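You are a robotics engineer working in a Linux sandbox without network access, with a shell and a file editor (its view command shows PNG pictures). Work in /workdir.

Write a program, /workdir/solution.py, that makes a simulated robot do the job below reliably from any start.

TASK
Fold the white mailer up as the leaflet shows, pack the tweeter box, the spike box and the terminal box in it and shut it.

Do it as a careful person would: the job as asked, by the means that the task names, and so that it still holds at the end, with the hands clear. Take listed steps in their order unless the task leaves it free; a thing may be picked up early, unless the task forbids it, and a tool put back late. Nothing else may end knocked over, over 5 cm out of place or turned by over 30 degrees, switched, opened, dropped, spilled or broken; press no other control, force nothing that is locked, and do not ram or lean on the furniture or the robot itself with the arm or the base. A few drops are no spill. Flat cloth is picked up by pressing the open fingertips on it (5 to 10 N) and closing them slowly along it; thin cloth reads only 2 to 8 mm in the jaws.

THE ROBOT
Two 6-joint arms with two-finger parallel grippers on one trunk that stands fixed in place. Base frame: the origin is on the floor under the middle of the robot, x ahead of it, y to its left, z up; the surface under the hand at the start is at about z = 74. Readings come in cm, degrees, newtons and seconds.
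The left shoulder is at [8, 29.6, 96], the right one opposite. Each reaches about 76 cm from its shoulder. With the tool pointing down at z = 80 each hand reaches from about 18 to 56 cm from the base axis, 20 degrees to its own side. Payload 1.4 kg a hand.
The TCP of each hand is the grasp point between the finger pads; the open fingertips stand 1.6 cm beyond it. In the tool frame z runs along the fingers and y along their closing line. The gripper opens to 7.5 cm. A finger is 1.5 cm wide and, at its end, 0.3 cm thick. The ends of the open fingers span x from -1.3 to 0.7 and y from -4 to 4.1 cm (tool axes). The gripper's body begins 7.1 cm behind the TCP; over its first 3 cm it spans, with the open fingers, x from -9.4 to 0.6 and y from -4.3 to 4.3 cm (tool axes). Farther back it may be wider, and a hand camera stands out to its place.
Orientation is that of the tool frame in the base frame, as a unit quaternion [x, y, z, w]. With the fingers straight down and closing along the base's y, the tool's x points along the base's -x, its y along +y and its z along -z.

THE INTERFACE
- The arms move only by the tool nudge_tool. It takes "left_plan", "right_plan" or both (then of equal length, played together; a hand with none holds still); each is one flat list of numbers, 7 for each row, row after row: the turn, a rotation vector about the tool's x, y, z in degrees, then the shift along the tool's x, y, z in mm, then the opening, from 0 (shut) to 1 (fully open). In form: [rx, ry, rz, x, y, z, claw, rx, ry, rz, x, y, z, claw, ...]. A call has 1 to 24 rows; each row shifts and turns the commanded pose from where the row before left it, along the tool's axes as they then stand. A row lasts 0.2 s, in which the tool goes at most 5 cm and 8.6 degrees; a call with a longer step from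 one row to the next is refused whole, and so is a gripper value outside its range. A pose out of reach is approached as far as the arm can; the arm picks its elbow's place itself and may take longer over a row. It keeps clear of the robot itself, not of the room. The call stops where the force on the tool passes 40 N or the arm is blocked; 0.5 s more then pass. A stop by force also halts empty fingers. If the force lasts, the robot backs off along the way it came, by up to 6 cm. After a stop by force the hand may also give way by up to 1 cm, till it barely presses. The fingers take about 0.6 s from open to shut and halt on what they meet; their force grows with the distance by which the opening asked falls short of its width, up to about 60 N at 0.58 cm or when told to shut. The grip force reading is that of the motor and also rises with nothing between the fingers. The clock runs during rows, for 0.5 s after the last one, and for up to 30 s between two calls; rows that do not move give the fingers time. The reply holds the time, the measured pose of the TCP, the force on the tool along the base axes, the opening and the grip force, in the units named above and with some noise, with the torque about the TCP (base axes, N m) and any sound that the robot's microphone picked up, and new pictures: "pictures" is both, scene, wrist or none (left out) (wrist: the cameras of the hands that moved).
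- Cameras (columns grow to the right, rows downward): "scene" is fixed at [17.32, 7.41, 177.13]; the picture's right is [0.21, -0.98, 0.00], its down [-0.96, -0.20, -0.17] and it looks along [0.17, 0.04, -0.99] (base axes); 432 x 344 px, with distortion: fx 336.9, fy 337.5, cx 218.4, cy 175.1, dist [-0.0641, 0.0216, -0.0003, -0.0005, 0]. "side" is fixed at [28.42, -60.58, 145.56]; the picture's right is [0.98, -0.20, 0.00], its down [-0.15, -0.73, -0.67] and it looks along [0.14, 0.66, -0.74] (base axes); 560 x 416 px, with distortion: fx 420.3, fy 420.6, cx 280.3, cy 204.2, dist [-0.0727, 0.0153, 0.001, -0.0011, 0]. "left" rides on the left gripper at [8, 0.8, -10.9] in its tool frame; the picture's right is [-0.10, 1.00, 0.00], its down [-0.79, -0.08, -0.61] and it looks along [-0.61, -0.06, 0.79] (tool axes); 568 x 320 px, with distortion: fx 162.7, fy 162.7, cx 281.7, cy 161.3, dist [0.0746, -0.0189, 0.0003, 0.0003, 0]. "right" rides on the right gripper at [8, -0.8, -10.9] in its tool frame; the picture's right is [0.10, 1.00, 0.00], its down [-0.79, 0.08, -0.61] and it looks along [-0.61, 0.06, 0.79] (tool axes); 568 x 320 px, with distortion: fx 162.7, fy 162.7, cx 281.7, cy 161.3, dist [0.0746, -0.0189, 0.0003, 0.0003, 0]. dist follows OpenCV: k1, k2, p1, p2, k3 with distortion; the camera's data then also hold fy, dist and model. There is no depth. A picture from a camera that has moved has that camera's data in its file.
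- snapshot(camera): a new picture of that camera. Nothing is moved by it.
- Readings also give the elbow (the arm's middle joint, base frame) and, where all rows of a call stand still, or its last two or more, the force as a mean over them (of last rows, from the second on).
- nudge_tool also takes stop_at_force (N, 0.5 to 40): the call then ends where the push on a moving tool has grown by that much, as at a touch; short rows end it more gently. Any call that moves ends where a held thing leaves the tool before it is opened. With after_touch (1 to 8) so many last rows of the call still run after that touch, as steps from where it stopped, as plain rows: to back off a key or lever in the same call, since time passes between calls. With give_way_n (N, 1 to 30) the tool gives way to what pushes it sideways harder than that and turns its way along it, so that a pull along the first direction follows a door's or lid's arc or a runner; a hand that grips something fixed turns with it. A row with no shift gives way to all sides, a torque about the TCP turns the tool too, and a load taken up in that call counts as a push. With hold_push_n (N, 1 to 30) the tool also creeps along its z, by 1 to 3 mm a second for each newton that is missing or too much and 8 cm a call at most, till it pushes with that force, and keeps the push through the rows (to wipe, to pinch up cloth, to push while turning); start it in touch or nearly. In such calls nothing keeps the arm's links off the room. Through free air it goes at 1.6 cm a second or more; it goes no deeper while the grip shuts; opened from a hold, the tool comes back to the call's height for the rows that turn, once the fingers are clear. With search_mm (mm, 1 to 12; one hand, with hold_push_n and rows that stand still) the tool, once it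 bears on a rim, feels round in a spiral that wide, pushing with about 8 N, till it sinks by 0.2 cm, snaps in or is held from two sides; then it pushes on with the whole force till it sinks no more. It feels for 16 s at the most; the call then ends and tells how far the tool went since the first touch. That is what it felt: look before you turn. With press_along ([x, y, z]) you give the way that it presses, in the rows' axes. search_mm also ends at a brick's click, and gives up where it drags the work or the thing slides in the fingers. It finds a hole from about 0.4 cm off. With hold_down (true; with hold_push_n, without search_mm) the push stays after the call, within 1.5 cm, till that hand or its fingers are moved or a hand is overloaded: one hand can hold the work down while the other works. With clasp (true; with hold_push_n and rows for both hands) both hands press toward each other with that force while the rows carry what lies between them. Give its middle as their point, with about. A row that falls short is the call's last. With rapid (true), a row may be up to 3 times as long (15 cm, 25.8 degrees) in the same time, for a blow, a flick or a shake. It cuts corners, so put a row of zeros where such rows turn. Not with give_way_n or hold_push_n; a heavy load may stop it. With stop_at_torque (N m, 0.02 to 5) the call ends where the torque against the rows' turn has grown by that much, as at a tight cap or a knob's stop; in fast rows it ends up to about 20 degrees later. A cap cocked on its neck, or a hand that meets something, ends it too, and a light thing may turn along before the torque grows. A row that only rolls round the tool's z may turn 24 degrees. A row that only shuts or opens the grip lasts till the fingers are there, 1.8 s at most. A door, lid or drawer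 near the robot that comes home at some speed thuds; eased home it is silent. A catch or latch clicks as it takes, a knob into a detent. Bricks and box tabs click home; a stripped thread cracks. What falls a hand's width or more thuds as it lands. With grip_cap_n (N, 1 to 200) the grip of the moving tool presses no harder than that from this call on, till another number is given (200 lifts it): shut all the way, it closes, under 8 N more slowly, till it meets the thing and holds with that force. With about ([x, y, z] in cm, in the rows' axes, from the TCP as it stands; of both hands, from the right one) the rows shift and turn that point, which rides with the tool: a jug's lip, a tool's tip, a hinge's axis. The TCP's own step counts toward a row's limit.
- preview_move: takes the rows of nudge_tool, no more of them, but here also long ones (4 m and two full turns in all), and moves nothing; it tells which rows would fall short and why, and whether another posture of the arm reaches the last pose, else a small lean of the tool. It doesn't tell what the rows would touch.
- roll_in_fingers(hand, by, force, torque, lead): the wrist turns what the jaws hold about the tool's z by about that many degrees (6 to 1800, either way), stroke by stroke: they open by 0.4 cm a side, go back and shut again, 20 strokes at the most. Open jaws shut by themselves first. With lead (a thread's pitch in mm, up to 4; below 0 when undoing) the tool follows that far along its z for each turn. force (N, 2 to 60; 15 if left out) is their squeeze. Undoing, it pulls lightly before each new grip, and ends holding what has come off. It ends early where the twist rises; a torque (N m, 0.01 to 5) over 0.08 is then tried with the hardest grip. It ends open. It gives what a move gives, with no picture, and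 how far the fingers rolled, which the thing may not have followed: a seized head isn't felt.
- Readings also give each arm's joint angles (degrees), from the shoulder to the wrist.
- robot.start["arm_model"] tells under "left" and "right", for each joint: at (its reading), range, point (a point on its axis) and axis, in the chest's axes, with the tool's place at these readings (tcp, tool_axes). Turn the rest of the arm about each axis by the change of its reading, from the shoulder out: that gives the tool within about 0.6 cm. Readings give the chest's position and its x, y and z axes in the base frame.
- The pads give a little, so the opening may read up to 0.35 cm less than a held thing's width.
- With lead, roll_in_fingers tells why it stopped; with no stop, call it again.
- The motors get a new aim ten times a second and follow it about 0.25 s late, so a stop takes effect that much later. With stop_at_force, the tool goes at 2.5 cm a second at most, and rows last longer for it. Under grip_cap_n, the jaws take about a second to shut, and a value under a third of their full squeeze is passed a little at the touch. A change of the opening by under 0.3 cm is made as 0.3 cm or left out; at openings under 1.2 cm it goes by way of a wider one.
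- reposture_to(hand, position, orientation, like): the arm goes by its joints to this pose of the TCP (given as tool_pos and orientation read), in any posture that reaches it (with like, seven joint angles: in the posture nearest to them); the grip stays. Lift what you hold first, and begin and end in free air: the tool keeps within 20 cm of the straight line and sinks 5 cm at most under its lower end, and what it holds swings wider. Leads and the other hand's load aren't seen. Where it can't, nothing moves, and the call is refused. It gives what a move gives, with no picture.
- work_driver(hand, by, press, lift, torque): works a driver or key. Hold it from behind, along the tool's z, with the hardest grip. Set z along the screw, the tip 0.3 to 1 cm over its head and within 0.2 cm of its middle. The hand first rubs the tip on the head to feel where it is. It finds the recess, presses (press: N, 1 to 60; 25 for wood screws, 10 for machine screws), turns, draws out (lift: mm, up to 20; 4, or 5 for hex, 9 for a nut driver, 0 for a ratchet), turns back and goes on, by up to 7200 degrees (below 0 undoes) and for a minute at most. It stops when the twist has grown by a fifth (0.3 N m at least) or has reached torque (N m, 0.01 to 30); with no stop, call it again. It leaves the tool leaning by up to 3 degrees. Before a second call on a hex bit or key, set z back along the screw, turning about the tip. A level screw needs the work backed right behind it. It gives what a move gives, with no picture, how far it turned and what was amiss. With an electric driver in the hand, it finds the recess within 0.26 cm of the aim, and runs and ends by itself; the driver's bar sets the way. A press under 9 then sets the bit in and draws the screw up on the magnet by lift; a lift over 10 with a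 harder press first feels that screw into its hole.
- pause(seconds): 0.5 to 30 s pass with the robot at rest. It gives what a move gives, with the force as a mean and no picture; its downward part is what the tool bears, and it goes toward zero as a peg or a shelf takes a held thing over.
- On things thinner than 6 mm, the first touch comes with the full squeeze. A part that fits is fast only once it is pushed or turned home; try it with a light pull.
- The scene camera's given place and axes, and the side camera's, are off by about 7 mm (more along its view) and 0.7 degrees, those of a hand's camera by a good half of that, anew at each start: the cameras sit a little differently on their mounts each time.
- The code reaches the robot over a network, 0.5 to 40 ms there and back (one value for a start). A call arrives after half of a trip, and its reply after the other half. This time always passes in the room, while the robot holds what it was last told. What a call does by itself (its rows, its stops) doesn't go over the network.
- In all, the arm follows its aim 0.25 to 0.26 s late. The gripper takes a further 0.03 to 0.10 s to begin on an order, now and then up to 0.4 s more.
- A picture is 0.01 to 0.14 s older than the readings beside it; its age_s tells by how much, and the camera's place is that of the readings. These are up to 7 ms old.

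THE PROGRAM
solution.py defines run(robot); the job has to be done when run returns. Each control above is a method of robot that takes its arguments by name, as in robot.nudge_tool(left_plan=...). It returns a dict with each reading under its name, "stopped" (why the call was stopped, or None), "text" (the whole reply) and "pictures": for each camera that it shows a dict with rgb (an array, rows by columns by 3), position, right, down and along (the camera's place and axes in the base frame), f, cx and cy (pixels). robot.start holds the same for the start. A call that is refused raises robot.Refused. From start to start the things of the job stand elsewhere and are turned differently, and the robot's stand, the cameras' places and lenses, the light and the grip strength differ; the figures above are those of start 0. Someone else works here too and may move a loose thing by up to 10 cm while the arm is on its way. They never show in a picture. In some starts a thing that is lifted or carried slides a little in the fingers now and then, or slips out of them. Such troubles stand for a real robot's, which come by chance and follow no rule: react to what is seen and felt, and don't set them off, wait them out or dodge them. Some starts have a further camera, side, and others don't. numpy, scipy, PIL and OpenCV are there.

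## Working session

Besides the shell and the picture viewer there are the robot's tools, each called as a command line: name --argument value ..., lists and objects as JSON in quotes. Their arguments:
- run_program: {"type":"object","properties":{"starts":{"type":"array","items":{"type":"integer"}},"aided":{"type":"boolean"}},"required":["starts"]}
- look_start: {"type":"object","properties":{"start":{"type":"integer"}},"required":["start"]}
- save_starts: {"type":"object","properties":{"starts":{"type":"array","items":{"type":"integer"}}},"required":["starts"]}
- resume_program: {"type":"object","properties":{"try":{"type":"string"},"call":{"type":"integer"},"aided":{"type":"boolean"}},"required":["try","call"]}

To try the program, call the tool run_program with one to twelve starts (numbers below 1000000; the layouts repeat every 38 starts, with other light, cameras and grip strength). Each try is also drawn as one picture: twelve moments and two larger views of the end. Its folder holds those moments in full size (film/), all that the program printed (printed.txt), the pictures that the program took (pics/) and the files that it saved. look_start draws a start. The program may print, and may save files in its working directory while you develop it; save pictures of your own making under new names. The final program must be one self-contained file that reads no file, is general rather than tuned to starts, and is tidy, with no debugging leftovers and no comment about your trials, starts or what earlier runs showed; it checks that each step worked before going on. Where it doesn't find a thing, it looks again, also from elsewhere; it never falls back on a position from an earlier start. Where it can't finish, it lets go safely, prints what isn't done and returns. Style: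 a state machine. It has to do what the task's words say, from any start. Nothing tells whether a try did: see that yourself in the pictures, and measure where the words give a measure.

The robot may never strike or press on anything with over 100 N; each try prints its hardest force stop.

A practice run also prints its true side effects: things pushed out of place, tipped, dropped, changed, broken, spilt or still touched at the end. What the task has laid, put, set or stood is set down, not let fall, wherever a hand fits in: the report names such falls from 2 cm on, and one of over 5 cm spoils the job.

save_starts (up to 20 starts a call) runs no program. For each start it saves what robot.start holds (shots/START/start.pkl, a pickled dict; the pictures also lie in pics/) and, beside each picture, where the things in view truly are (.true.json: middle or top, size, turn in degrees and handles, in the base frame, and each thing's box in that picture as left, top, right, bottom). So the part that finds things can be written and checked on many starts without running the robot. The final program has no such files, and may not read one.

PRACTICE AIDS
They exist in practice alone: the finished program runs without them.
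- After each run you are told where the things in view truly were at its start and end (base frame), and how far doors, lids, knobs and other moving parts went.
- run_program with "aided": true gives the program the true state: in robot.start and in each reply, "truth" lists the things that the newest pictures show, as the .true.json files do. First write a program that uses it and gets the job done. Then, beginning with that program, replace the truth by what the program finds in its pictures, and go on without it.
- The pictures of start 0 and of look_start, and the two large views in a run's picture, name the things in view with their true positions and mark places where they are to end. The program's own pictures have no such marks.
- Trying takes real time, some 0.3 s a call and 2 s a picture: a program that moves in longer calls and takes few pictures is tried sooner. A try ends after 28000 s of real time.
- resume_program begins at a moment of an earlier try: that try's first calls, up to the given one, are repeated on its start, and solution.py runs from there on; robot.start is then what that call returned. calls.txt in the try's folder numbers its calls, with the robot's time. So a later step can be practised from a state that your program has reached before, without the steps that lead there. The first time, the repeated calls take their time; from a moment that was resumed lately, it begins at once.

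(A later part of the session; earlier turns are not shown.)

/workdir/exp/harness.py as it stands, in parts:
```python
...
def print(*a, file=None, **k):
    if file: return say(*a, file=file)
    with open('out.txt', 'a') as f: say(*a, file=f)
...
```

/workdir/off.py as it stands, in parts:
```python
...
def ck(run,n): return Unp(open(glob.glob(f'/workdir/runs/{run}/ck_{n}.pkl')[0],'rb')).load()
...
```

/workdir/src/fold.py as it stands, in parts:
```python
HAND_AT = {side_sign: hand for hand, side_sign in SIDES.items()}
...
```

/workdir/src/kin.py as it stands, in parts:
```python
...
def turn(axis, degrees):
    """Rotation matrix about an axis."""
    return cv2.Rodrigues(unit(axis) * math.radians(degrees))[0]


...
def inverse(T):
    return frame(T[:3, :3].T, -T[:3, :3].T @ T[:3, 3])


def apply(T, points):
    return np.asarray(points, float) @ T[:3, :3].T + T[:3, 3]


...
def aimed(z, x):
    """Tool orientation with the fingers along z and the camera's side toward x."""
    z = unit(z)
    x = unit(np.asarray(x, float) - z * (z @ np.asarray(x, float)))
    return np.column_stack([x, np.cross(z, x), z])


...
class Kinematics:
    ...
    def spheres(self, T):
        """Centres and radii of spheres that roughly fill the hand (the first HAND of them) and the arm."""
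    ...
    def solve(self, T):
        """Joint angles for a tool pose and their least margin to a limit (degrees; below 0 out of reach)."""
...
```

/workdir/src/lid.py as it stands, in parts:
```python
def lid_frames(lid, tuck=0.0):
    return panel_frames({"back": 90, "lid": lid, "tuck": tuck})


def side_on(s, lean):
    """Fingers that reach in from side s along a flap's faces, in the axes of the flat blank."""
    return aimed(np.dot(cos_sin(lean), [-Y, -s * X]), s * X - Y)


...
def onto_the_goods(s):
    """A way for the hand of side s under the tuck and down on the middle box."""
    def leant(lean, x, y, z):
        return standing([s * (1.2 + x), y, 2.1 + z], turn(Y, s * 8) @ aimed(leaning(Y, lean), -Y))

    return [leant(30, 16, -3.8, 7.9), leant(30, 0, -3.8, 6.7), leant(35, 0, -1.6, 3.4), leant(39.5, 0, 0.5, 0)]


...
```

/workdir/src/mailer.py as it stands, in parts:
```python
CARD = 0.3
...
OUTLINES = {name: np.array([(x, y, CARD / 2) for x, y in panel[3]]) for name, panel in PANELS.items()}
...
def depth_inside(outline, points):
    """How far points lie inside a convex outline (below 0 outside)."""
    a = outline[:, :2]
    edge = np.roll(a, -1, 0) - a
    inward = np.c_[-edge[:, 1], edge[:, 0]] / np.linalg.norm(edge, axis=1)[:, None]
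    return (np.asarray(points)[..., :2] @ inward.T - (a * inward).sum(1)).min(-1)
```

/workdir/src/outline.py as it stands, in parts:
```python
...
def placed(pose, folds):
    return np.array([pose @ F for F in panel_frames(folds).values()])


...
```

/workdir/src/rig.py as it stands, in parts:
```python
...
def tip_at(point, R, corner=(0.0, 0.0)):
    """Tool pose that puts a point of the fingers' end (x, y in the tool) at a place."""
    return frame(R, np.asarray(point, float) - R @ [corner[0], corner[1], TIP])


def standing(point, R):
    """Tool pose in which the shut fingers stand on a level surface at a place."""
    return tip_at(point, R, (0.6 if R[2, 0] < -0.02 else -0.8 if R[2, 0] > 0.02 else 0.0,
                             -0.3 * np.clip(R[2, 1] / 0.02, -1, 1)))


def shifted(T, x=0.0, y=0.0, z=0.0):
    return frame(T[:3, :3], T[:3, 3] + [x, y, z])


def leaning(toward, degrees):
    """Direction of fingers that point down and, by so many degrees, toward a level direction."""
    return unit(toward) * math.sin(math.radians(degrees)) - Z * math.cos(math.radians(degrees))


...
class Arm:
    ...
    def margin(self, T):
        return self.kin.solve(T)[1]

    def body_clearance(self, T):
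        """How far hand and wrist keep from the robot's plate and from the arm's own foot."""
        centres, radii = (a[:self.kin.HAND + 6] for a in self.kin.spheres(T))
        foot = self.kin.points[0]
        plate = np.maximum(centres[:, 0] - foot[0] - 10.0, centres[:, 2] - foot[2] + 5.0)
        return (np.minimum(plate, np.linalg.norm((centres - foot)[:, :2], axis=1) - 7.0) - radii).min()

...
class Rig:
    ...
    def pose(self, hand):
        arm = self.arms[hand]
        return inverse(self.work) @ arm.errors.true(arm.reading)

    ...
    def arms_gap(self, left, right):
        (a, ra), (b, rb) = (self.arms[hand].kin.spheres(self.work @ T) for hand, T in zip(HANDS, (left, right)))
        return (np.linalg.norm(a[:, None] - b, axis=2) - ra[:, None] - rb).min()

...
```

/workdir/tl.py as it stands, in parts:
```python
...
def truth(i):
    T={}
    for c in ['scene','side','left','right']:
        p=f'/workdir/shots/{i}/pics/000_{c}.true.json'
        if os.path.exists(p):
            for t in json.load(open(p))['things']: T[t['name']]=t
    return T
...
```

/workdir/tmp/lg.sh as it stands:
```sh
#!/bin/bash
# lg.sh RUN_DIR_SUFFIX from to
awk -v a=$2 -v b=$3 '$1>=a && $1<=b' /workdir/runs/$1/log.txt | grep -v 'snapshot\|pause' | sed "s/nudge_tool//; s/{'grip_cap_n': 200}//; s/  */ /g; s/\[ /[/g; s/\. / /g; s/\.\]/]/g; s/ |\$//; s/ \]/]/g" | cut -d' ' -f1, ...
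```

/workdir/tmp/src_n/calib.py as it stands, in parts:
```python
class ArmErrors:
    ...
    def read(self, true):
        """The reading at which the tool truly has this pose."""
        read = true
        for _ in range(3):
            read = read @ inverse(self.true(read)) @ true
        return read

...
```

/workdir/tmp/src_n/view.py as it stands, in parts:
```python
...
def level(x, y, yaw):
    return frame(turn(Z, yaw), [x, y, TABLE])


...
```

```bash
cd /workdir && cat src/kin.py | sed -n 60,176p; cat src/table.py; cat off.py; tmp/lg.sh 098_start21 564 568; tmp/lg.sh 098_start33 210 217; grep -h "leant" runs/09*/out.txt runs/08*/out.txt | sort | uniq -c
```

```text
def gap(A, B):
    """Distance (cm) and angle (degrees) between two poses."""
    cos = (np.trace(A[:3, :3].T @ B[:3, :3]) - 1) / 2
    return np.linalg.norm(A[:3, 3] - B[:3, 3]), math.degrees(math.acos(max(-1.0, min(1.0, cos))))


def aimed(z, x):
    """Tool orientation with the fingers along z and the camera's side toward x."""
    z = unit(z)
    x = unit(np.asarray(x, float) - z * (z @ np.asarray(x, float)))
    return np.column_stack([x, np.cross(z, x), z])


def wrap(degrees):
    return (degrees + 180.0) % 360.0 - 180.0


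class Kinematics:
    """Forward and inverse kinematics of one arm, from the model that the robot gives."""
    USED = [0, 1, 3, 4, 5, 6]
    HAND = 13
    STIFFNESS = np.array([75.0, 75.0, 75.0, 11.0, 11.0, 11.0])

    def __init__(self, model, chest):
        self.at = np.array(model["at"], float)[self.USED]
        self.range = np.array(model["range"], float)[self.USED]
        self.points = apply(chest, np.array(model["point"])[self.USED])
        self.axes = np.array([unit(a) for a in np.array(model["axis"])[self.USED] @ chest[:3, :3].T])
        tool = Rot.from_matrix(np.array(model["tool_axes"]).T).as_matrix()
        self.tool = chest @ frame(tool, model["tcp"])
        p, a = self.points, self.axes
        wrist = p[5] + a[5] * ((p[4] - p[5]) @ a[5])
        self.wrist_in_tool = apply(inverse(self.tool), wrist)
        out = np.cross(a[1], Z)
        self.heading = math.degrees(math.atan2(out[1], out[0]))
        self.shoulder_out = (p[1] - p[0]) @ out
        self.lengths, self.slopes = [], []
        for v in (p[2] - p[1], p[3] - p[2], wrist - p[3]):
            self.lengths.append(math.hypot(v @ out, v[2]))
            self.slopes.append(math.degrees(math.atan2(v[2], v @ out)))
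        self.swing_sign = 1.0 if a[4] @ out > 0 else -1.0

    def links(self, q):
        """The motion of each link away from the model's own posture."""
        T, out = np.eye(4), []
        for point, axis, change in zip(self.points, self.axes, q - self.at):
            T = T @ hinge(point, axis, change)
            out.append(T)
        return out

    def forward(self, q):
        return self.links(q)[-1] @ self.tool

    def loaded(self, T, force, point):
        """The command under which the soft joints let the tool rest at T while it pushes at a point with a force."""
        q = self.solve(T)[0]
        L = self.links(q)
        torque = [np.cross(link[:3, :3] @ axis, point - apply(link, at)) @ force / 100
                  for link, axis, at in zip(L, self.axes, self.points)]
        return self.forward(q + np.degrees(torque / self.STIFFNESS)) @ inverse(L[-1] @ self.tool) @ T

    def spheres(self, T):
        """Centres and radii of spheres that roughly fill the hand (the first HAND of them) and the arm."""
        L, p = self.links(self.solve(T)[0]), self.points
        wrist, swing = apply(T, self.wrist_in_tool), apply(L[3], p[4])
        shoulder, elbow, pitch = apply(L[0], p[1]), apply(L[1], p[2]), apply(L[2], p[3])
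        parts = [(apply(T, [[0, 0, 0.6], [-1.2, 0, -1.6], [4, 0, -11.8]]), 1.0),
                 (apply(T, [[-2.4, 0, -4], [8.3, 0, -11.3]]), 2.4),
                 (apply(T, [[x, y, -7.2] for x in (-7.2, -4.4, -1.6) for y in (-2.2, 2.2)]), 2.3),
                 (apply(T, [[-4.4, 0, -10.5], [-4.4, 0, -13.5]]), 3.0),
                 (np.linspace(wrist, wrist + 1.45 * (swing - wrist), 3), 4.3), (np.linspace(pitch, swing, 3), 4.5),
                 (np.linspace(elbow, pitch, 8), 3.3), (np.linspace(shoulder, elbow, 7), 4.7)]
        return np.vstack([c for c, _ in parts]), np.concatenate([[r] * len(c) for c, r in parts])

    def eased(self, T, margin=3.0):
        """The pose turned about its point by as little as keeps the wrist's joints off their limits."""
        place, x = T[:3, 3] + T[:3, 2], T[:3, 0]
        for _ in range(8):
            q = self.solve(T)[0]
            held = np.r_[q[:3], np.clip(q, self.range[:, 0] + margin, self.range[:, 1] - margin)[3:]]
            if np.abs(held - q).max() < 0.3:
                break
            R = (self.forward(held) @ inverse(self.forward(q)) @ T)[:3, :3]
            R = aimed(R[:, 2], x) if held[5] == q[5] else R
            T, x = frame(R, place - R[:, 2]), R[:, 0]
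        return T

    def solve(self, T):
        """Joint angles for a tool pose and their least margin to a limit (degrees; below 0 out of reach)."""
        wrist = apply(T, self.wrist_in_tool)
        d = wrist - self.points[0]
        heading = math.atan2(d[1], d[0])
        out = np.array([math.cos(heading), math.sin(heading), 0.0])
        side = np.array([-out[1], out[0], 0.0])
        z = T[:3, 2]
        slope = math.atan2(z[2], z @ out)
        if slope > math.pi / 2:
            slope -= 2 * math.pi
        a, b, c = self.lengths
        r = d @ out - self.shoulder_out - c * math.cos(slope)
        h = wrist[2] - self.points[1][2] - c * math.sin(slope)
        reach = math.hypot(r, h)
        spare = a + b - 0.8 - reach
        reach = min(max(reach, 3.0), a + b)
        base = math.atan2(h, r)
        upper = base + math.acos(min(1.0, (a * a + reach * reach - b * b) / (2 * a * reach)))
        fore = base - math.acos(min(1.0, (b * b + reach * reach - a * a) / (2 * b * reach)))
        d1, d2, d3 = (s0 - math.degrees(s) for s0, s in zip(self.slopes, (upper, fore, slope)))
        q = self.at.copy()
        q[0] += wrap(math.degrees(heading) - self.heading) * self.axes[0][2]
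        q[1:4] += d1, d2 - d1, d3 - d2
        q[4] = 90.0 + self.swing_sign * math.degrees(math.asin(max(-1.0, min(1.0, z @ side))))
        swing_axis = np.cross(out * math.cos(slope) + Z * math.sin(slope), side)
        q[5] = math.degrees(math.atan2(-swing_axis @ T[:3, 1], -swing_axis @ T[:3, 0])) * self.swing_sign
        return q, min((q - self.range[:, 0]).min(), (self.range[:, 1] - q).min(), 5 * spare)


CELLS = grid(np.arange(0, 96.0), np.arange(-75, 86.0), TABLE)
COLUMN = 8.5


def cells_under(outlines):
    """Marks the cells of the table that any of the outlines covers."""
    mask = np.zeros(CELLS.shape[:2], np.uint8)
    for outline in outlines:
        cv2.fillPoly(mask, [np.round((outline - CELLS[0, 0])[:, 1::-1] * 16).astype(np.int32)], 1, shift=4)
    return mask > 0


def blank_cells(poses):
    return cells_under(apply(pose, outline) for pose in poses for outline in OUTLINES.values())


def distance_from(mask):
    """For each cell, how far off the nearest marked one is; below 0 inside the marks."""
    outside, inside = (cv2.distanceTransform(m.astype(np.uint8), cv2.DIST_L2, 5) for m in (~mask, mask))
    return np.clip(np.where(mask, 0.5 - inside, outside - 0.5), -99, 99)


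def value_at(field, points):
    i, j = (np.clip(np.round(points[..., k] - CELLS[0, 0, k]).astype(int), 0, field.shape[k] - 1) for k in (0, 1))
    return field[i, j]


def run_round(good, start):
    """First and last index of the unbroken run of true values about an index."""
    bad = np.flatnonzero(~np.r_[False, good, False]) - 1
    return bad[bad < start].max() + 1, bad[bad > start].min() - 1


class Table:
    """The wooden top: its edges, and what stands on it or beside it and must be left alone."""

    def __init__(self, views, blank):
        wood, _, seen = np.sum([view.materials(CELLS) for view in views], 0)
        self.known = (seen > 0) & (distance_from(blank_cells([blank])) > 1.5)
        self.bare = self.known & (wood > 0.45 * seen)
        x, y = CELLS[:, 0, 0], CELLS[0, :, 1]
        middle = (y > -36) & (y < 56)
        rows = self.bare[:, middle].sum(1) >= np.maximum(0.55 * self.known[:, middle].sum(1), 5)
        self.front = x[run_round(rows, np.searchsorted(x, 50))[0]] - 0.5
        middle = (x > self.front + 2) & (x < 62)
        columns = self.bare[middle].sum(0) >= 0.4 * self.known[middle].sum(0)
        self.right, self.left = y[list(run_round(columns, np.searchsorted(y, 0)))] + [-0.5, 0.5]
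        self.inside = np.minimum(CELLS[..., 0] - self.front, np.minimum(CELLS[..., 1] - self.right, self.left - CELLS[..., 1]))
        other = cv2.morphologyEx((self.known & ~self.bare & (self.inside > 2)).astype(np.uint8), cv2.MORPH_OPEN, np.ones((3, 3), np.uint8))
        _, labels, sizes, _ = cv2.connectedComponentsWithStats(other)
        self.standing = (other > 0) & (sizes[labels, cv2.CC_STAT_AREA] > 200) | (CELLS[..., 1] > self.left + 1)
        self.room = distance_from(self.standing | (np.hypot(CELLS[..., 0], CELLS[..., 1]) < COLUMN))
"""offline helpers"""
import sys,time,pickle,glob,os; sys.path[:0]=['/workdir']
import tl
for f in 'kin calib mailer view outline track rig eyes table goods fold lid plan pack job'.split():
    if os.path.exists(f'/workdir/src/{f}.py'): exec(compile(open(f'/workdir/src/{f}.py').read(),f'src/{f}.py','exec'))
np.set_printoptions(precision=2,suppress=True,linewidth=170)
def unpack(d):
    v=View.__new__(View); v.__dict__.update(d); v.rgb=v.rgb.astype(np.float32)+4; v.wood=np.array([.37,.03]); return v
def setup(st):
    class R: start=tl.start(st)
    g=Rig(R); return g,Eyes(g)
def survey(st,run='078'):
    g,e=setup(st); V=[e.place(unpack(d)) for d in pickle.load(open(f'/workdir/runs/{run}_start{st}/views.pkl','rb'))]
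    F=[v for v in V if v.camera not in HANDS]; H=[v for v in V if v.camera in HANDS]
    c=f'/workdir/tmp/cal_{run}_{st}.pkl'
    if os.path.exists(c):
        x,e.fixed,B=pickle.load(open(c,'rb'))
        for h in HANDS: g.arms[h].errors.x=x[h]
        for v in V: e.place(v)
    else:
        B=search_blank(F,(15,65),(-30,35),np.arange(0,360,4)); B=fit_mailer(F[:1],B,{},{},(8,4,3))[0]
        B=e.calibrate(H,F,B); pickle.dump(({h:g.arms[h].errors.x for h in HANDS},e.fixed,B),open(c,'wb'))
    x,y,a=tl.flatpose(tl.truth(st)); M=level(x,y,np.degrees(a))
    return g,e,F,H,B,B@inverse(M)
class Unp(pickle.Unpickler):
    def persistent_load(s,i): return None if i=='robot' else globals().get(i) or globals()[i.replace('Dev','')]
def ck(run,n): return Unp(open(glob.glob(f'/workdir/runs/{run}/ck_{n}.pkl')[0],'rb')).load()
def look(run,n=None):
    d=pickle.load(open(run if n is None else f'/workdir/runs/{run}/look_{n:03d}.pkl','rb'))
    d['views']=[unpack_png(v) for v in d['views']]; return d
def unpack_png(d):
    v=View.__new__(View); v.__dict__.update(d); v.rgb=cv2.imdecode(v.rgb,1).astype(np.float32)+4; return v
565 r [27.4 -2.9 4.1] z [-45 6] aim [27.5 -2.5 4.1] F [-1 -0 1] g 0.0 | 
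566 r [16.7 -2.7 8.4] z [-60 4] aim [16.3 -2.6 9] F [2 2 -2] g 0.0 | 
567 r [9 -2.4 7.3] z [-40 7] aim [9 -2.5 7.1] F [1 0 1] g 6.0 | 
568 r [9.2 0.3 3] z [-1 36] aim [10 0.6 2.3] F [-1 -1 0] g 2.2 | 
210 l [-3.1 29.5 1] z [-0 -51] aim [-3 29.4 1.1] F [1 1 -1] g 0.0 | 
211 l [-2.9 7.6 20.8] z [0 -56] aim [-3 7.1 20.9] F [2 -0 -0] g 0.0 | 
212 l [-2.9 19.8 15.9] z [-0 -65] aim [-3 19.6 16] F [-2 -2 0] g 0.0 | 
213 l [-3 17.1 3.9] z [-0 -66] aim [-3 17 4] F [1 0 0] g 0.0 | 
214 l [-3.3 9.4 3.7] z [-0 -65] aim [-3 8.9 4.4] F [2 2 -2] g 0.0 | 
215 l [-3.4 1.7 2.4] z [-1 -29] aim [-6.1 3.6 -4.1] F [-0 10 26] g 0.0 | 
217 l [-3 15.2 5] z [0 -62] aim [-3 15.1 5.2] F [-2 -1 0] g 0.0 | 
      1   >>199 the right forearm leant on something, up to 4 N
      1   >>215 the right forearm leant on something, up to 4 N
      1   >>216 the right forearm leant on something, up to 4 N
      1   >>264 the right forearm leant on something, up to 4 N
      1   >>506 the right forearm leant on something, up to 23 N
      1   >>517 the left forearm leant on something, up to 9 N
      1   >>566 the right forearm leant on something, up to 7 N
```

```bash
cd /workdir && cat tl.py | head -40; python3 - <<'E'
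exec(open('off.py').read())
T=tl.truth(21)
for n,t in (T.items() if isinstance(T,dict) else [(t['name'],t) for t in T]):
    if 'mailer' not in n or 'leaflet' in n: print(n,{k:v for k,v in t.items() if k not in('box','name')})
j=ck('098_start21',551); print(j.pose, j.G)
rig=j.rig; s=1; hand='right'
def key(out,z,lean,opening):
    tilt = np.interp(lean, [0, 40], [38, 8])
    R = turn(X, tilt) @ aimed(leaning(-s * X, lean), -Y)
    inner = (0, -np.sign(R[0, 1]) * s * opening / 2)
    return tip_at([s * out, np.interp(tilt, [8, 38], [-2.5, 1.4]), z], R, inner)
for k in [(27.5,4,45,0),(27,.9,50,0),(25,.8,52,0),(23,1,54,0),(21,3,57,0),(19.2,5.9,60,0),(16.6,8.6,60,0),(16,9,60,7)]:
    c,r=rig.arms[hand].kin.spheres(inverse(j.G)@j.pose@key(*k)); print(k); print(np.c_[c,r][[7,12,13,15,16,18,19,26]].round(0).tolist())
E
```

```text
import json,os,pickle,numpy as np,cv2
def truth(i):
    T={}
    for c in ['scene','side','left','right']:
        p=f'/workdir/shots/{i}/pics/000_{c}.true.json'
        if os.path.exists(p):
            for t in json.load(open(p))['things']: T[t['name']]=t
    return T
def start(i): return pickle.load(open(f'/workdir/shots/{i}/start.pkl','rb'))
from scipy.spatial.transform import Rotation as Rot
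LOC={'front wall':(0,-5.9),'back wall':(0,5.9),'lid':(0,13.22),'tuck flap':(0,24.66)}
CEN={'front wall':(0,-9.52),'back wall':(0,9.57),'lid':(0,18.96),'tuck flap':(0,27.99)}
for s,n in((-1,'left'),(1,'right')):
    LOC.update({n+' front ear':(s*9.99,-9.63),n+' back ear':(s*9.99,9.63),n+' outer wall':(s*10.33,0),n+' wall top':(s*17.63,0),n+' inner wall':(s*18.31,0),n+' lid wing':(s*9.22,18.78)})
    CEN.update({n+' front ear':(s*12.64,-9.42),n+' back ear':(s*12.64,9.42),n+' outer wall':(s*14.0,0),n+' wall top':(s*17.985,0),n+' inner wall':(s*21.91,0),n+' lid wing':(s*11.94,18.93)})
def flatpose(T):
    A=[(0,0)];B=[T['white mailer']['centre'][:2]]
    for n in LOC:
        t=T.get('white mailer '+n)
        if t: A+=[LOC[n],CEN[n]];B+=[t['pivot'][:2],t['centre'][:2]]
    A=np.array(A);B=np.array(B);a=A-A.mean(0);b=B-B.mean(0)
    th=np.arctan2((a[:,0]*b[:,1]-a[:,1]*b[:,0]).sum(),(a*b).sum())
    R=np.array([[np.cos(th),-np.sin(th)],[np.sin(th),np.cos(th)]])
    return np.r_[B.mean(0)-R@A.mean(0),th]
def proj(p,P):
    R=np.array([p['right'],p['down'],p['along']]); X=(P-np.array(p['position']))@R.T
    x=X[...,0]/X[...,2]; y=X[...,1]/X[...,2]; k1,k2,p1,p2,k3=p['dist']; r2=x*x+y*y; f=1+k1*r2+k2*r2*r2+k3*r2**3
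    return np.stack([p['f']*(x*f+2*p1*x*y+p2*(r2+2*x*x))+p['cx'],p['fy']*(y*f+p1*(r2+2*y*y)+2*p2*x*y)+p['cy']],-1)
tweeter box {'centre': [34.4, 53.5, 74.9], 'size': [5.6, 5.6, 1.8], 'yaw': -172.0, 'tilt': 0, 'foot_top_z': [74.0, 75.8]}
spike box {'centre': [23.9, -18.8, 74.8], 'size': [7.5, 4.0, 1.6], 'yaw': -10.0, 'tilt': 0, 'foot_top_z': [74.0, 75.6]}
terminal box {'centre': [51.9, -22.2, 74.8], 'size': [7.0, 4.5, 1.6], 'yaw': -167.0, 'tilt': 0, 'foot_top_z': [74.0, 75.6]}
[[ 0.   1.   0.  39.8]
 [-1.   0.   0.  -0.7]
 [ 0.   0.   1.  74. ]
 [ 0.   0.   0.   1. ]] [[ 1.   -0.01  0.    0.66]
 [ 0.01  1.    0.    0.17]
 [ 0.    0.    1.    0.  ]
 [ 0.    0.    0.    1.  ]]
(27.5, 4, 45, 0)
[[40.0, -36.0, 83.0, 2.0], [39.0, -39.0, 89.0, 3.0], [39.0, -41.0, 91.0, 4.0], [44.0, -43.0, 90.0, 4.0], [40.0, -42.0, 99.0, 4.0], [43.0, -43.0, 91.0, 4.0], [24.0, -36.0, 117.0, 3.0], [40.0, -42.0, 99.0, 3.0]]
(27, 0.9, 50, 0)
[[40.0, -36.0, 79.0, 2.0], [39.0, -40.0, 85.0, 3.0], [39.0, -42.0, 87.0, 4.0], [44.0, -44.0, 86.0, 4.0], [41.0, -43.0, 94.0, 4.0], [43.0, -43.0, 86.0, 4.0], [26.0, -37.0, 114.0, 3.0], [41.0, -43.0, 94.0, 3.0]]
(25, 0.8, 52, 0)
[[40.0, -34.0, 79.0, 2.0], [39.0, -38.0, 85.0, 3.0], [39.0, -40.0, 87.0, 4.0], [45.0, -42.0, 85.0, 4.0], [41.0, -41.0, 94.0, 4.0], [43.0, -42.0, 86.0, 4.0], [26.0, -36.0, 114.0, 3.0], [41.0, -41.0, 94.0, 3.0]]
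(23, 1, 54, 0)
[[40.0, -33.0, 79.0, 2.0], [40.0, -36.0, 84.0, 3.0], [39.0, -39.0, 86.0, 4.0], [45.0, -40.0, 85.0, 4.0], [41.0, -39.0, 93.0, 4.0], [43.0, -40.0, 85.0, 4.0], [27.0, -35.0, 114.0, 3.0], [41.0, -39.0, 93.0, 3.0]]
(21, 3, 57, 0)
[[40.0, -31.0, 81.0, 2.0], [40.0, -35.0, 86.0, 3.0], [39.0, -37.0, 87.0, 4.0], [45.0, -39.0, 86.0, 4.0], [41.0, -38.0, 95.0, 4.0], [43.0, -38.0, 87.0, 4.0], [26.0, -34.0, 115.0, 3.0], [41.0, -38.0, 95.0, 3.0]]
(19.2, 5.9, 60, 0)
[[40.0, -29.0, 83.0, 2.0], [40.0, -33.0, 88.0, 3.0], [40.0, -36.0, 90.0, 4.0], [45.0, -37.0, 89.0, 4.0], [41.0, -36.0, 97.0, 4.0], [43.0, -37.0, 89.0, 4.0], [25.0, -33.0, 116.0, 3.0], [41.0, -36.0, 97.0, 3.0]]
(16.6, 8.6, 60, 0)
[[40.0, -26.0, 86.0, 2.0], [40.0, -31.0, 91.0, 3.0], [40.0, -33.0, 92.0, 4.0], [45.0, -34.0, 92.0, 4.0], [40.0, -33.0, 100.0, 4.0], [43.0, -34.0, 92.0, 4.0], [23.0, -32.0, 118.0, 3.0], [40.0, -33.0, 100.0, 3.0]]
(16, 9, 60, 7)
[[41.0, -28.0, 83.0, 2.0], [40.0, -32.0, 88.0, 3.0], [40.0, -35.0, 90.0, 4.0], [46.0, -35.0, 89.0, 4.0], [41.0, -35.0, 97.0, 4.0], [44.0, -35.0, 89.0, 4.0], [25.0, -33.0, 116.0, 3.0], [41.0, -35.0, 97.0, 3.0]]
```

```bash
cd /workdir && cat > tmp/h1.py <<'E'
exec(open('off.py').read())
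j=ck('098_start27',501); rig=j.rig
s=1
def grip(lid_angle, tuck=0.0, back=0.0):
    return lid_frames(lid_angle, tuck)["tuck"] @ tip_at([s * (4.5 + back), 26.5, CARD / 2], side_on(s, 68))
for px in (38,40,42):
  pose=level(px,0,-90); rig.work=pose
  for x,y,lx,ly in [(-1,-1,20,0),(-1,-1.2,20,10),(-1,-1.2,25,12),(-1,-1,30,12),(-1.2,-1,12,15)]:
    R=turn(X,ly)@aimed(leaning(s*X,lx),-s*X)
    T=standing([x,y,2.1],R); A=rig.arms['left']
    c,r=A.kin.spheres(pose@T)
    o='%d %s margin %.0f body %.1f q%s'%(px,(x,y,lx,ly),A.margin(pose@T),A.body_clearance(pose@T),A.kin.solve(pose@T)[0].round())
    for lid,tuck in [(-19,0),(-16,60),(-16,110),(-5,120)]:
        folds={**j.folds,'lid':lid,'tuck':tuck}; F=placed(pose,folds)
        gaps={n:(np.hypot(np.maximum(0,-depth_inside(ol,p)),p[:,2]-CARD/2)-r)[2:].min() for (n,ol),p in zip(OUTLINES.items(),(apply(inverse(f),c) for f in F))}
        o+=' | tuck %.1f arms %.1f'%(gaps['tuck'],rig.arms_gap(T,grip(lid,tuck)))
    print(o,'front %.1f left %.1f wing %.1f'%(gaps['front'],gaps['left inner'],gaps['left wing']))
E
python3 tmp/h1.py; tmp/lg.sh 098_start21 803 812; tmp/lg.sh 098_start27 501 511;  tmp/lg.sh 098_start30 455 465
```

```text
38 (-1, -1, 20, 0) margin 60 body 15.2 q[ 42.  40.  98.  28.  75. -47.] | tuck 3.1 arms 3.3 | tuck -2.7 arms 1.1 | tuck -0.6 arms 1.6 | tuck -0.9 arms 1.0 front 2.3 left 2.7 wing 4.8
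38 (-1, -1.2, 20, 10) margin 66 body 11.4 q[ 45.  35. 109.  16.  83. -46.] | tuck 6.6 arms 6.5 | tuck 0.5 arms 2.5 | tuck 1.2 arms 2.6 | tuck 0.8 arms 1.8 front 1.2 left 2.6 wing 6.4
38 (-1, -1.2, 25, 12) margin 60 body 10.4 q[ 44.  32. 115.   7.  80. -47.] | tuck 7.3 arms 7.8 | tuck 1.2 arms 4.3 | tuck 1.7 arms 3.4 | tuck 0.8 arms 2.7 front 0.9 left 2.4 wing 6.4
38 (-1, -1, 30, 12) margin 56 body 10.3 q[ 41.  31. 119.   1.  75. -48.] | tuck 7.0 arms 8.5 | tuck 0.9 arms 5.8 | tuck 1.4 arms 4.3 | tuck 0.5 arms 3.4 front 0.8 left 2.4 wing 6.0
38 (-1.2, -1, 12, 15) margin 69 body 10.3 q[ 49.  37. 106.  19.  93. -44.] | tuck 8.0 arms 7.3 | tuck 2.2 arms 0.3 | tuck 1.8 arms -0.1 | tuck 1.7 arms 1.1 front 0.8 left 3.3 wing 7.5
40 (-1, -1, 20, 0) margin 55 body 17.2 q[ 40.  42.  93.  31.  75. -48.] | tuck 3.0 arms 3.2 | tuck -2.8 arms 1.2 | tuck -0.6 arms 1.6 | tuck -0.9 arms 1.1 front 2.3 left 2.7 wing 4.8
40 (-1, -1.2, 20, 10) margin 70 body 13.4 q[ 43.  37. 104.  18.  82. -48.] | tuck 6.5 arms 6.4 | tuck 0.4 arms 2.5 | tuck 1.1 arms 2.6 | tuck 0.8 arms 1.8 front 1.2 left 2.6 wing 6.4
40 (-1, -1.2, 25, 12) margin 64 body 12.3 q[ 41.  34. 111.   9.  79. -49.] | tuck 7.1 arms 7.8 | tuck 1.1 arms 4.4 | tuck 1.6 arms 3.4 | tuck 0.8 arms 2.7 front 0.9 left 2.4 wing 6.4
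40 (-1, -1, 30, 12) margin 61 body 12.3 q[ 39.  33. 114.   4.  74. -50.] | tuck 6.8 arms 8.5 | tuck 0.8 arms 5.9 | tuck 1.3 arms 4.3 | tuck 0.5 arms 3.4 front 0.8 left 2.4 wing 6.0
40 (-1.2, -1, 12, 15) margin 68 body 12.2 q[ 46.  39. 102.  20.  92. -46.] | tuck 7.9 arms 7.2 | tuck 2.1 arms 0.4 | tuck 1.8 arms 0.1 | tuck 1.7 arms 1.1 front 0.8 left 3.3 wing 7.5
42 (-1, -1, 20, 0) margin 47 body 19.2 q[ 38.  46.  87.  34.  74. -50.] | tuck 2.9 arms 3.2 | tuck -2.8 arms 1.2 | tuck -0.7 arms 1.6 | tuck -0.9 arms 1.1 front 2.3 left 2.7 wing 4.8
42 (-1, -1.2, 20, 10) margin 65 body 15.4 q[ 41.  40.  99.  20.  81. -49.] | tuck 6.4 arms 6.3 | tuck 0.3 arms 2.5 | tuck 1.1 arms 2.6 | tuck 0.8 arms 1.8 front 1.2 left 2.6 wing 6.4
42 (-1, -1.2, 25, 12) margin 68 body 14.3 q[ 40.  37. 106.  12.  78. -50.] | tuck 7.0 arms 7.7 | tuck 0.9 arms 4.4 | tuck 1.5 arms 3.4 | tuck 0.8 arms 2.7 front 0.9 left 2.4 wing 6.4
42 (-1, -1, 30, 12) margin 65 body 14.2 q[ 38.  36. 110.   7.  73. -52.] | tuck 6.7 arms 8.4 | tuck 0.7 arms 5.9 | tuck 1.2 arms 4.3 | tuck 0.5 arms 3.4 front 0.8 left 2.4 wing 5.8
42 (-1.2, -1, 12, 15) margin 61 body 14.2 q[ 45.  42.  97.  22.  92. -47.] | tuck 7.7 arms 7.0 | tuck 2.0 arms 0.5 | tuck 1.7 arms 0.2 | tuck 1.7 arms 1.1 front 0.8 left 3.3 wing 7.5
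804 r [12.6 10.3 20.2] z [-68 -1] aim [12.5 10.4 20.2] F [-1 -3 0] g 5.0 | 
805 r [4.4 10.4 19.9] z [-68 -7] aim [4.5 10.4 20] F [1 -0 0] g 5.0 | 
806 r [4.3 10.3 19.9] z [-68 -7] aim [4.5 10.4 20] F [-0 -1 0] g 0.2 | 
807 r [4.5 7.5 19.4] z [-68 14] aim [6.1 4 12.5] F [-2 2 10] g 0.2 | 
808 r [4.4 6.7 18.3] z [-69 21] aim [5.3 4.4 10.3] F [-1 0 10] g 0.2 | 
809 r [4.7 8.7 16.4] z [-66 24] aim [4.9 5.2 10.1] F [-1 8 14] g 0.2 | 
810 r [4.5 6.9 18.8] z [-69 14] aim [4.6 7.7 19.8] F [1 -1 -3] g 0.2 | 
811 r [14.6 7.8 19.4] z [-68 16] aim [14.6 7.7 19.8] F [-1 -1 0] g 3.0 | 
812 r [28.4 -5 19.4] z [0 10] aim [28.6 -4.8 19.4] F [1 -0 -1] g 0.0 | 
502 r [12.3 10 19.8] z [-68 -3] aim [12.5 10.4 20] F [1 2 -0] g 5.0 | 
503 r [4.5 10.5 20] z [-68 -7] aim [4.5 10.5 19.9] F [-0 -1 0] g 5.0 | 
504 r [4.5 10.6 19.9] z [-68 -8] aim [4.5 10.5 19.9] F [0 1 0] g 0.2 | 
505 r [4.5 7.5 19.4] z [-68 15] aim [6 4 12.2] F [1 2 9] g 0.2 | 
506 r [4.5 6.9 18.1] z [-69 21] aim [5.2 4.5 10.1] F [1 1 10] g 0.2 | 
507 r [4.8 8.4 16.6] z [-66 24] aim [4.8 5.1 9.9] F [0 5 12] g 0.2 | 
508 r [4.6 7.4 19.1] z [-69 15] aim [4.5 7.8 19.6] F [-0 -2 -1] g 0.2 | 
509 r [14.4 7.7 19.5] z [-68 16] aim [14.5 7.8 19.6] F [-1 1 -1] g 3.0 | 
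510 r [29.6 -4.6 19.5] z [-0 11] aim [29.6 -4.7 19.4] F [1 0 -1] g 0.0 | 
456 r [12.6 10.5 19.8] z [-68 -1] aim [12.5 10.7 19.9] F [-1 -4 -2] g 5.0 | 
457 r [4.6 10.7 19.9] z [-68 -8] aim [4.5 10.8 19.8] F [0 -3 -0] g 5.0 | 
458 r [4.5 10.8 19.8] z [-68 -8] aim [4.5 10.8 19.8] F [-0 -2 -0] g 0.2 | 
459 r [4.6 7.6 19.3] z [-68 15] aim [5.9 4 12.3] F [-1 2 10] g 0.2 | 
460 r [4.5 7 18.1] z [-69 21] aim [5.1 4.5 10.2] F [1 1 10] g 0.2 | 
461 r [4.6 8 17.2] z [-68 22] aim [4.8 5.1 10] F [1 4 15] g 0.2 | 
462 r [4.6 8 19.5] z [-68 16] aim [4.4 7.8 19.6] F [-0 -1 -1] g 0.2 | 
463 r [14.6 7.6 19.5] z [-68 16] aim [14.4 7.8 19.6] F [-0 0 -1] g 3.0 | 
464 r [29.1 -4.6 19.3] z [0 10] aim [29.1 -4.6 19.4] F [-0 -0 -2] g 0.0 | 
```

```bash
cd /workdir && cat > tmp/h2.py <<'E'
exec(open('off.py').read())
j=ck('098_start27',501); rig=j.rig
pose=level(40,0,-90); rig.work=pose
def gaps(hand,T,folds):
    c,r=rig.arms[hand].kin.spheres(pose@T); F=placed(pose,{**j.folds,**folds})
    g={n:(np.hypot(np.maximum(0,-depth_inside(ol,p)),p[:,2]-CARD/2)-r)[2:].min() for (n,ol),p in zip(OUTLINES.items(),(apply(inverse(f),c) for f in F))}
    return ' '.join('%s %.1f'%(n,v) for n,v in g.items() if v<3.5 and 'ear' not in n and n!='base')
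for s in (1,-1):
    hand,holder=HAND_AT[s],HAND_AT[-s]
    new=standing([-s*1,-1.2,2.1],turn(X,12)@aimed(leaning(s*X,25),-s*X))
    F, R = lid_frames(-16 + 9)["lid"], side_on(s, 78)
    keys=[F@tip_at([s*(9.22+out),18.8,CARD/2+front-max(0,front-back)/2],R) for out,front,back in[(3.6,0,0),(3.3,2.2,-1),(2.4,3.5,-2.5),(.8,3.9,-3),(-1,3.5,-3),(-2.3,2.4,-2),(-3.4,.5,-.5)]]
    for T in (onto_the_goods(-s)[-1],new):
        print(s,[round(rig.arms_gap(*((T,K) if s>0 else (K,T))),1) for K in keys],gaps(holder,T,{'lid':-7,'tuck':56,holder+' wing':95}))
    for T in [shifted(new,z=4),shifted(new,y=-1.5,z=8),shifted(new,x=-s*12,y=-2.5,z=12),shifted(new,x=-s*12,y=-3,z=9)]: print('   ',gaps(holder,T,{'lid':-10,'tuck':58,holder+' wing':95}), 'margin %.0f body %.1f'%(rig.arms[holder].margin(pose@T),rig.arms[holder].body_clearance(pose@T)))
E
python3 tmp/h2.py
```

```text
1 [np.float64(12.0), np.float64(11.5), np.float64(10.7), np.float64(9.2), np.float64(7.7), np.float64(6.7), np.float64(5.9)] front 1.3 lid 3.4 tuck 1.9 left wing 1.7
1 [np.float64(10.5), np.float64(9.9), np.float64(9.2), np.float64(8.0), np.float64(6.8), np.float64(6.0), np.float64(5.6)] front 0.9 tuck -1.1 left outer 1.9 left top 1.9 left inner 2.4 left wing 2.5
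    tuck 1.0 left wing 3.4 margin 67 body 13.7
    tuck 3.5 margin 64 body 13.4
     margin 54 body 13.8
     margin 49 body 12.2
-1 [np.float64(12.0), np.float64(11.5), np.float64(10.7), np.float64(9.2), np.float64(7.7), np.float64(6.7), np.float64(5.9)] front 1.3 lid 3.4 tuck 1.9 right wing 1.7
-1 [np.float64(10.5), np.float64(9.9), np.float64(9.2), np.float64(8.0), np.float64(6.8), np.float64(6.0), np.float64(5.6)] front 0.9 tuck -1.1 right outer 1.9 right top 1.9 right inner 2.4 right wing 2.5
    tuck 1.0 right wing 3.4 margin 67 body 13.7
    tuck 3.5 margin 64 body 13.4
     margin 54 body 13.8
     margin 48 body 12.2
```

```bash
cd /workdir && sed -i 's/for px in (38,40,42):/for px in (40,):/; s/in \[(-1,-1,20,0).*/in [(-1,-1.2,25,12),(-1,-.5,25,17),(-1,0,25,20),(-1,0,20,22),(-1,.3,22,25),(-1,.5,18,30)]:/; s/(-19,0),(-16,60)/(-12,55),(-16,60)/' tmp/h1.py && python3 tmp/h1.py
```

```text
40 (-1, -1.2, 25, 12) margin 64 body 12.3 q[ 41.  34. 111.   9.  79. -49.] | tuck 0.4 arms 4.1 | tuck 1.1 arms 4.4 | tuck 1.6 arms 3.4 | tuck 0.8 arms 2.7 front 0.9 left 2.4 wing 6.4
40 (-1, -0.5, 25, 17) margin 61 body 11.2 q[ 42.  34. 114.   3.  82. -49.] | tuck 1.5 arms 4.6 | tuck 2.1 arms 4.5 | tuck 2.2 arms 3.3 | tuck 1.0 arms 2.8 front 0.5 left 2.3 wing 6.4
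40 (-1, 0, 25, 20) margin 59 body 10.6 q[ 43.  33. 116.  -0.  84. -50.] | tuck 2.0 arms 4.7 | tuck 2.7 arms 4.7 | tuck 2.5 arms 3.3 | tuck 1.2 arms 2.8 front 0.3 left 2.2 wing 6.3
40 (-1, 0, 20, 22) margin 61 body 10.2 q[ 45.  35. 114.   3.  91. -49.] | tuck 2.8 arms 3.1 | tuck 3.4 arms 3.2 | tuck 3.0 arms 2.5 | tuck 1.6 arms 2.3 front 0.2 left 2.3 wing 7.0
40 (-1, 0.3, 22, 25) margin 58 body 9.3 q[ 45.  34. 117.  -4.  91. -50.] | tuck 3.5 arms 4.0 | tuck 4.2 arms 4.1 | tuck 3.4 arms 2.8 | tuck 1.8 arms 2.6 front -0.2 left 2.1 wing 7.0
40 (-1, 0.5, 18, 30) margin 57 body 8.1 q[ 48.  35. 118.  -6.  98. -49.] | tuck 5.1 arms 3.5 | tuck 5.7 arms 3.6 | tuck 4.5 arms 2.2 | tuck 2.6 arms 1.7 front -0.7 left 1.9 wing 7.9
```

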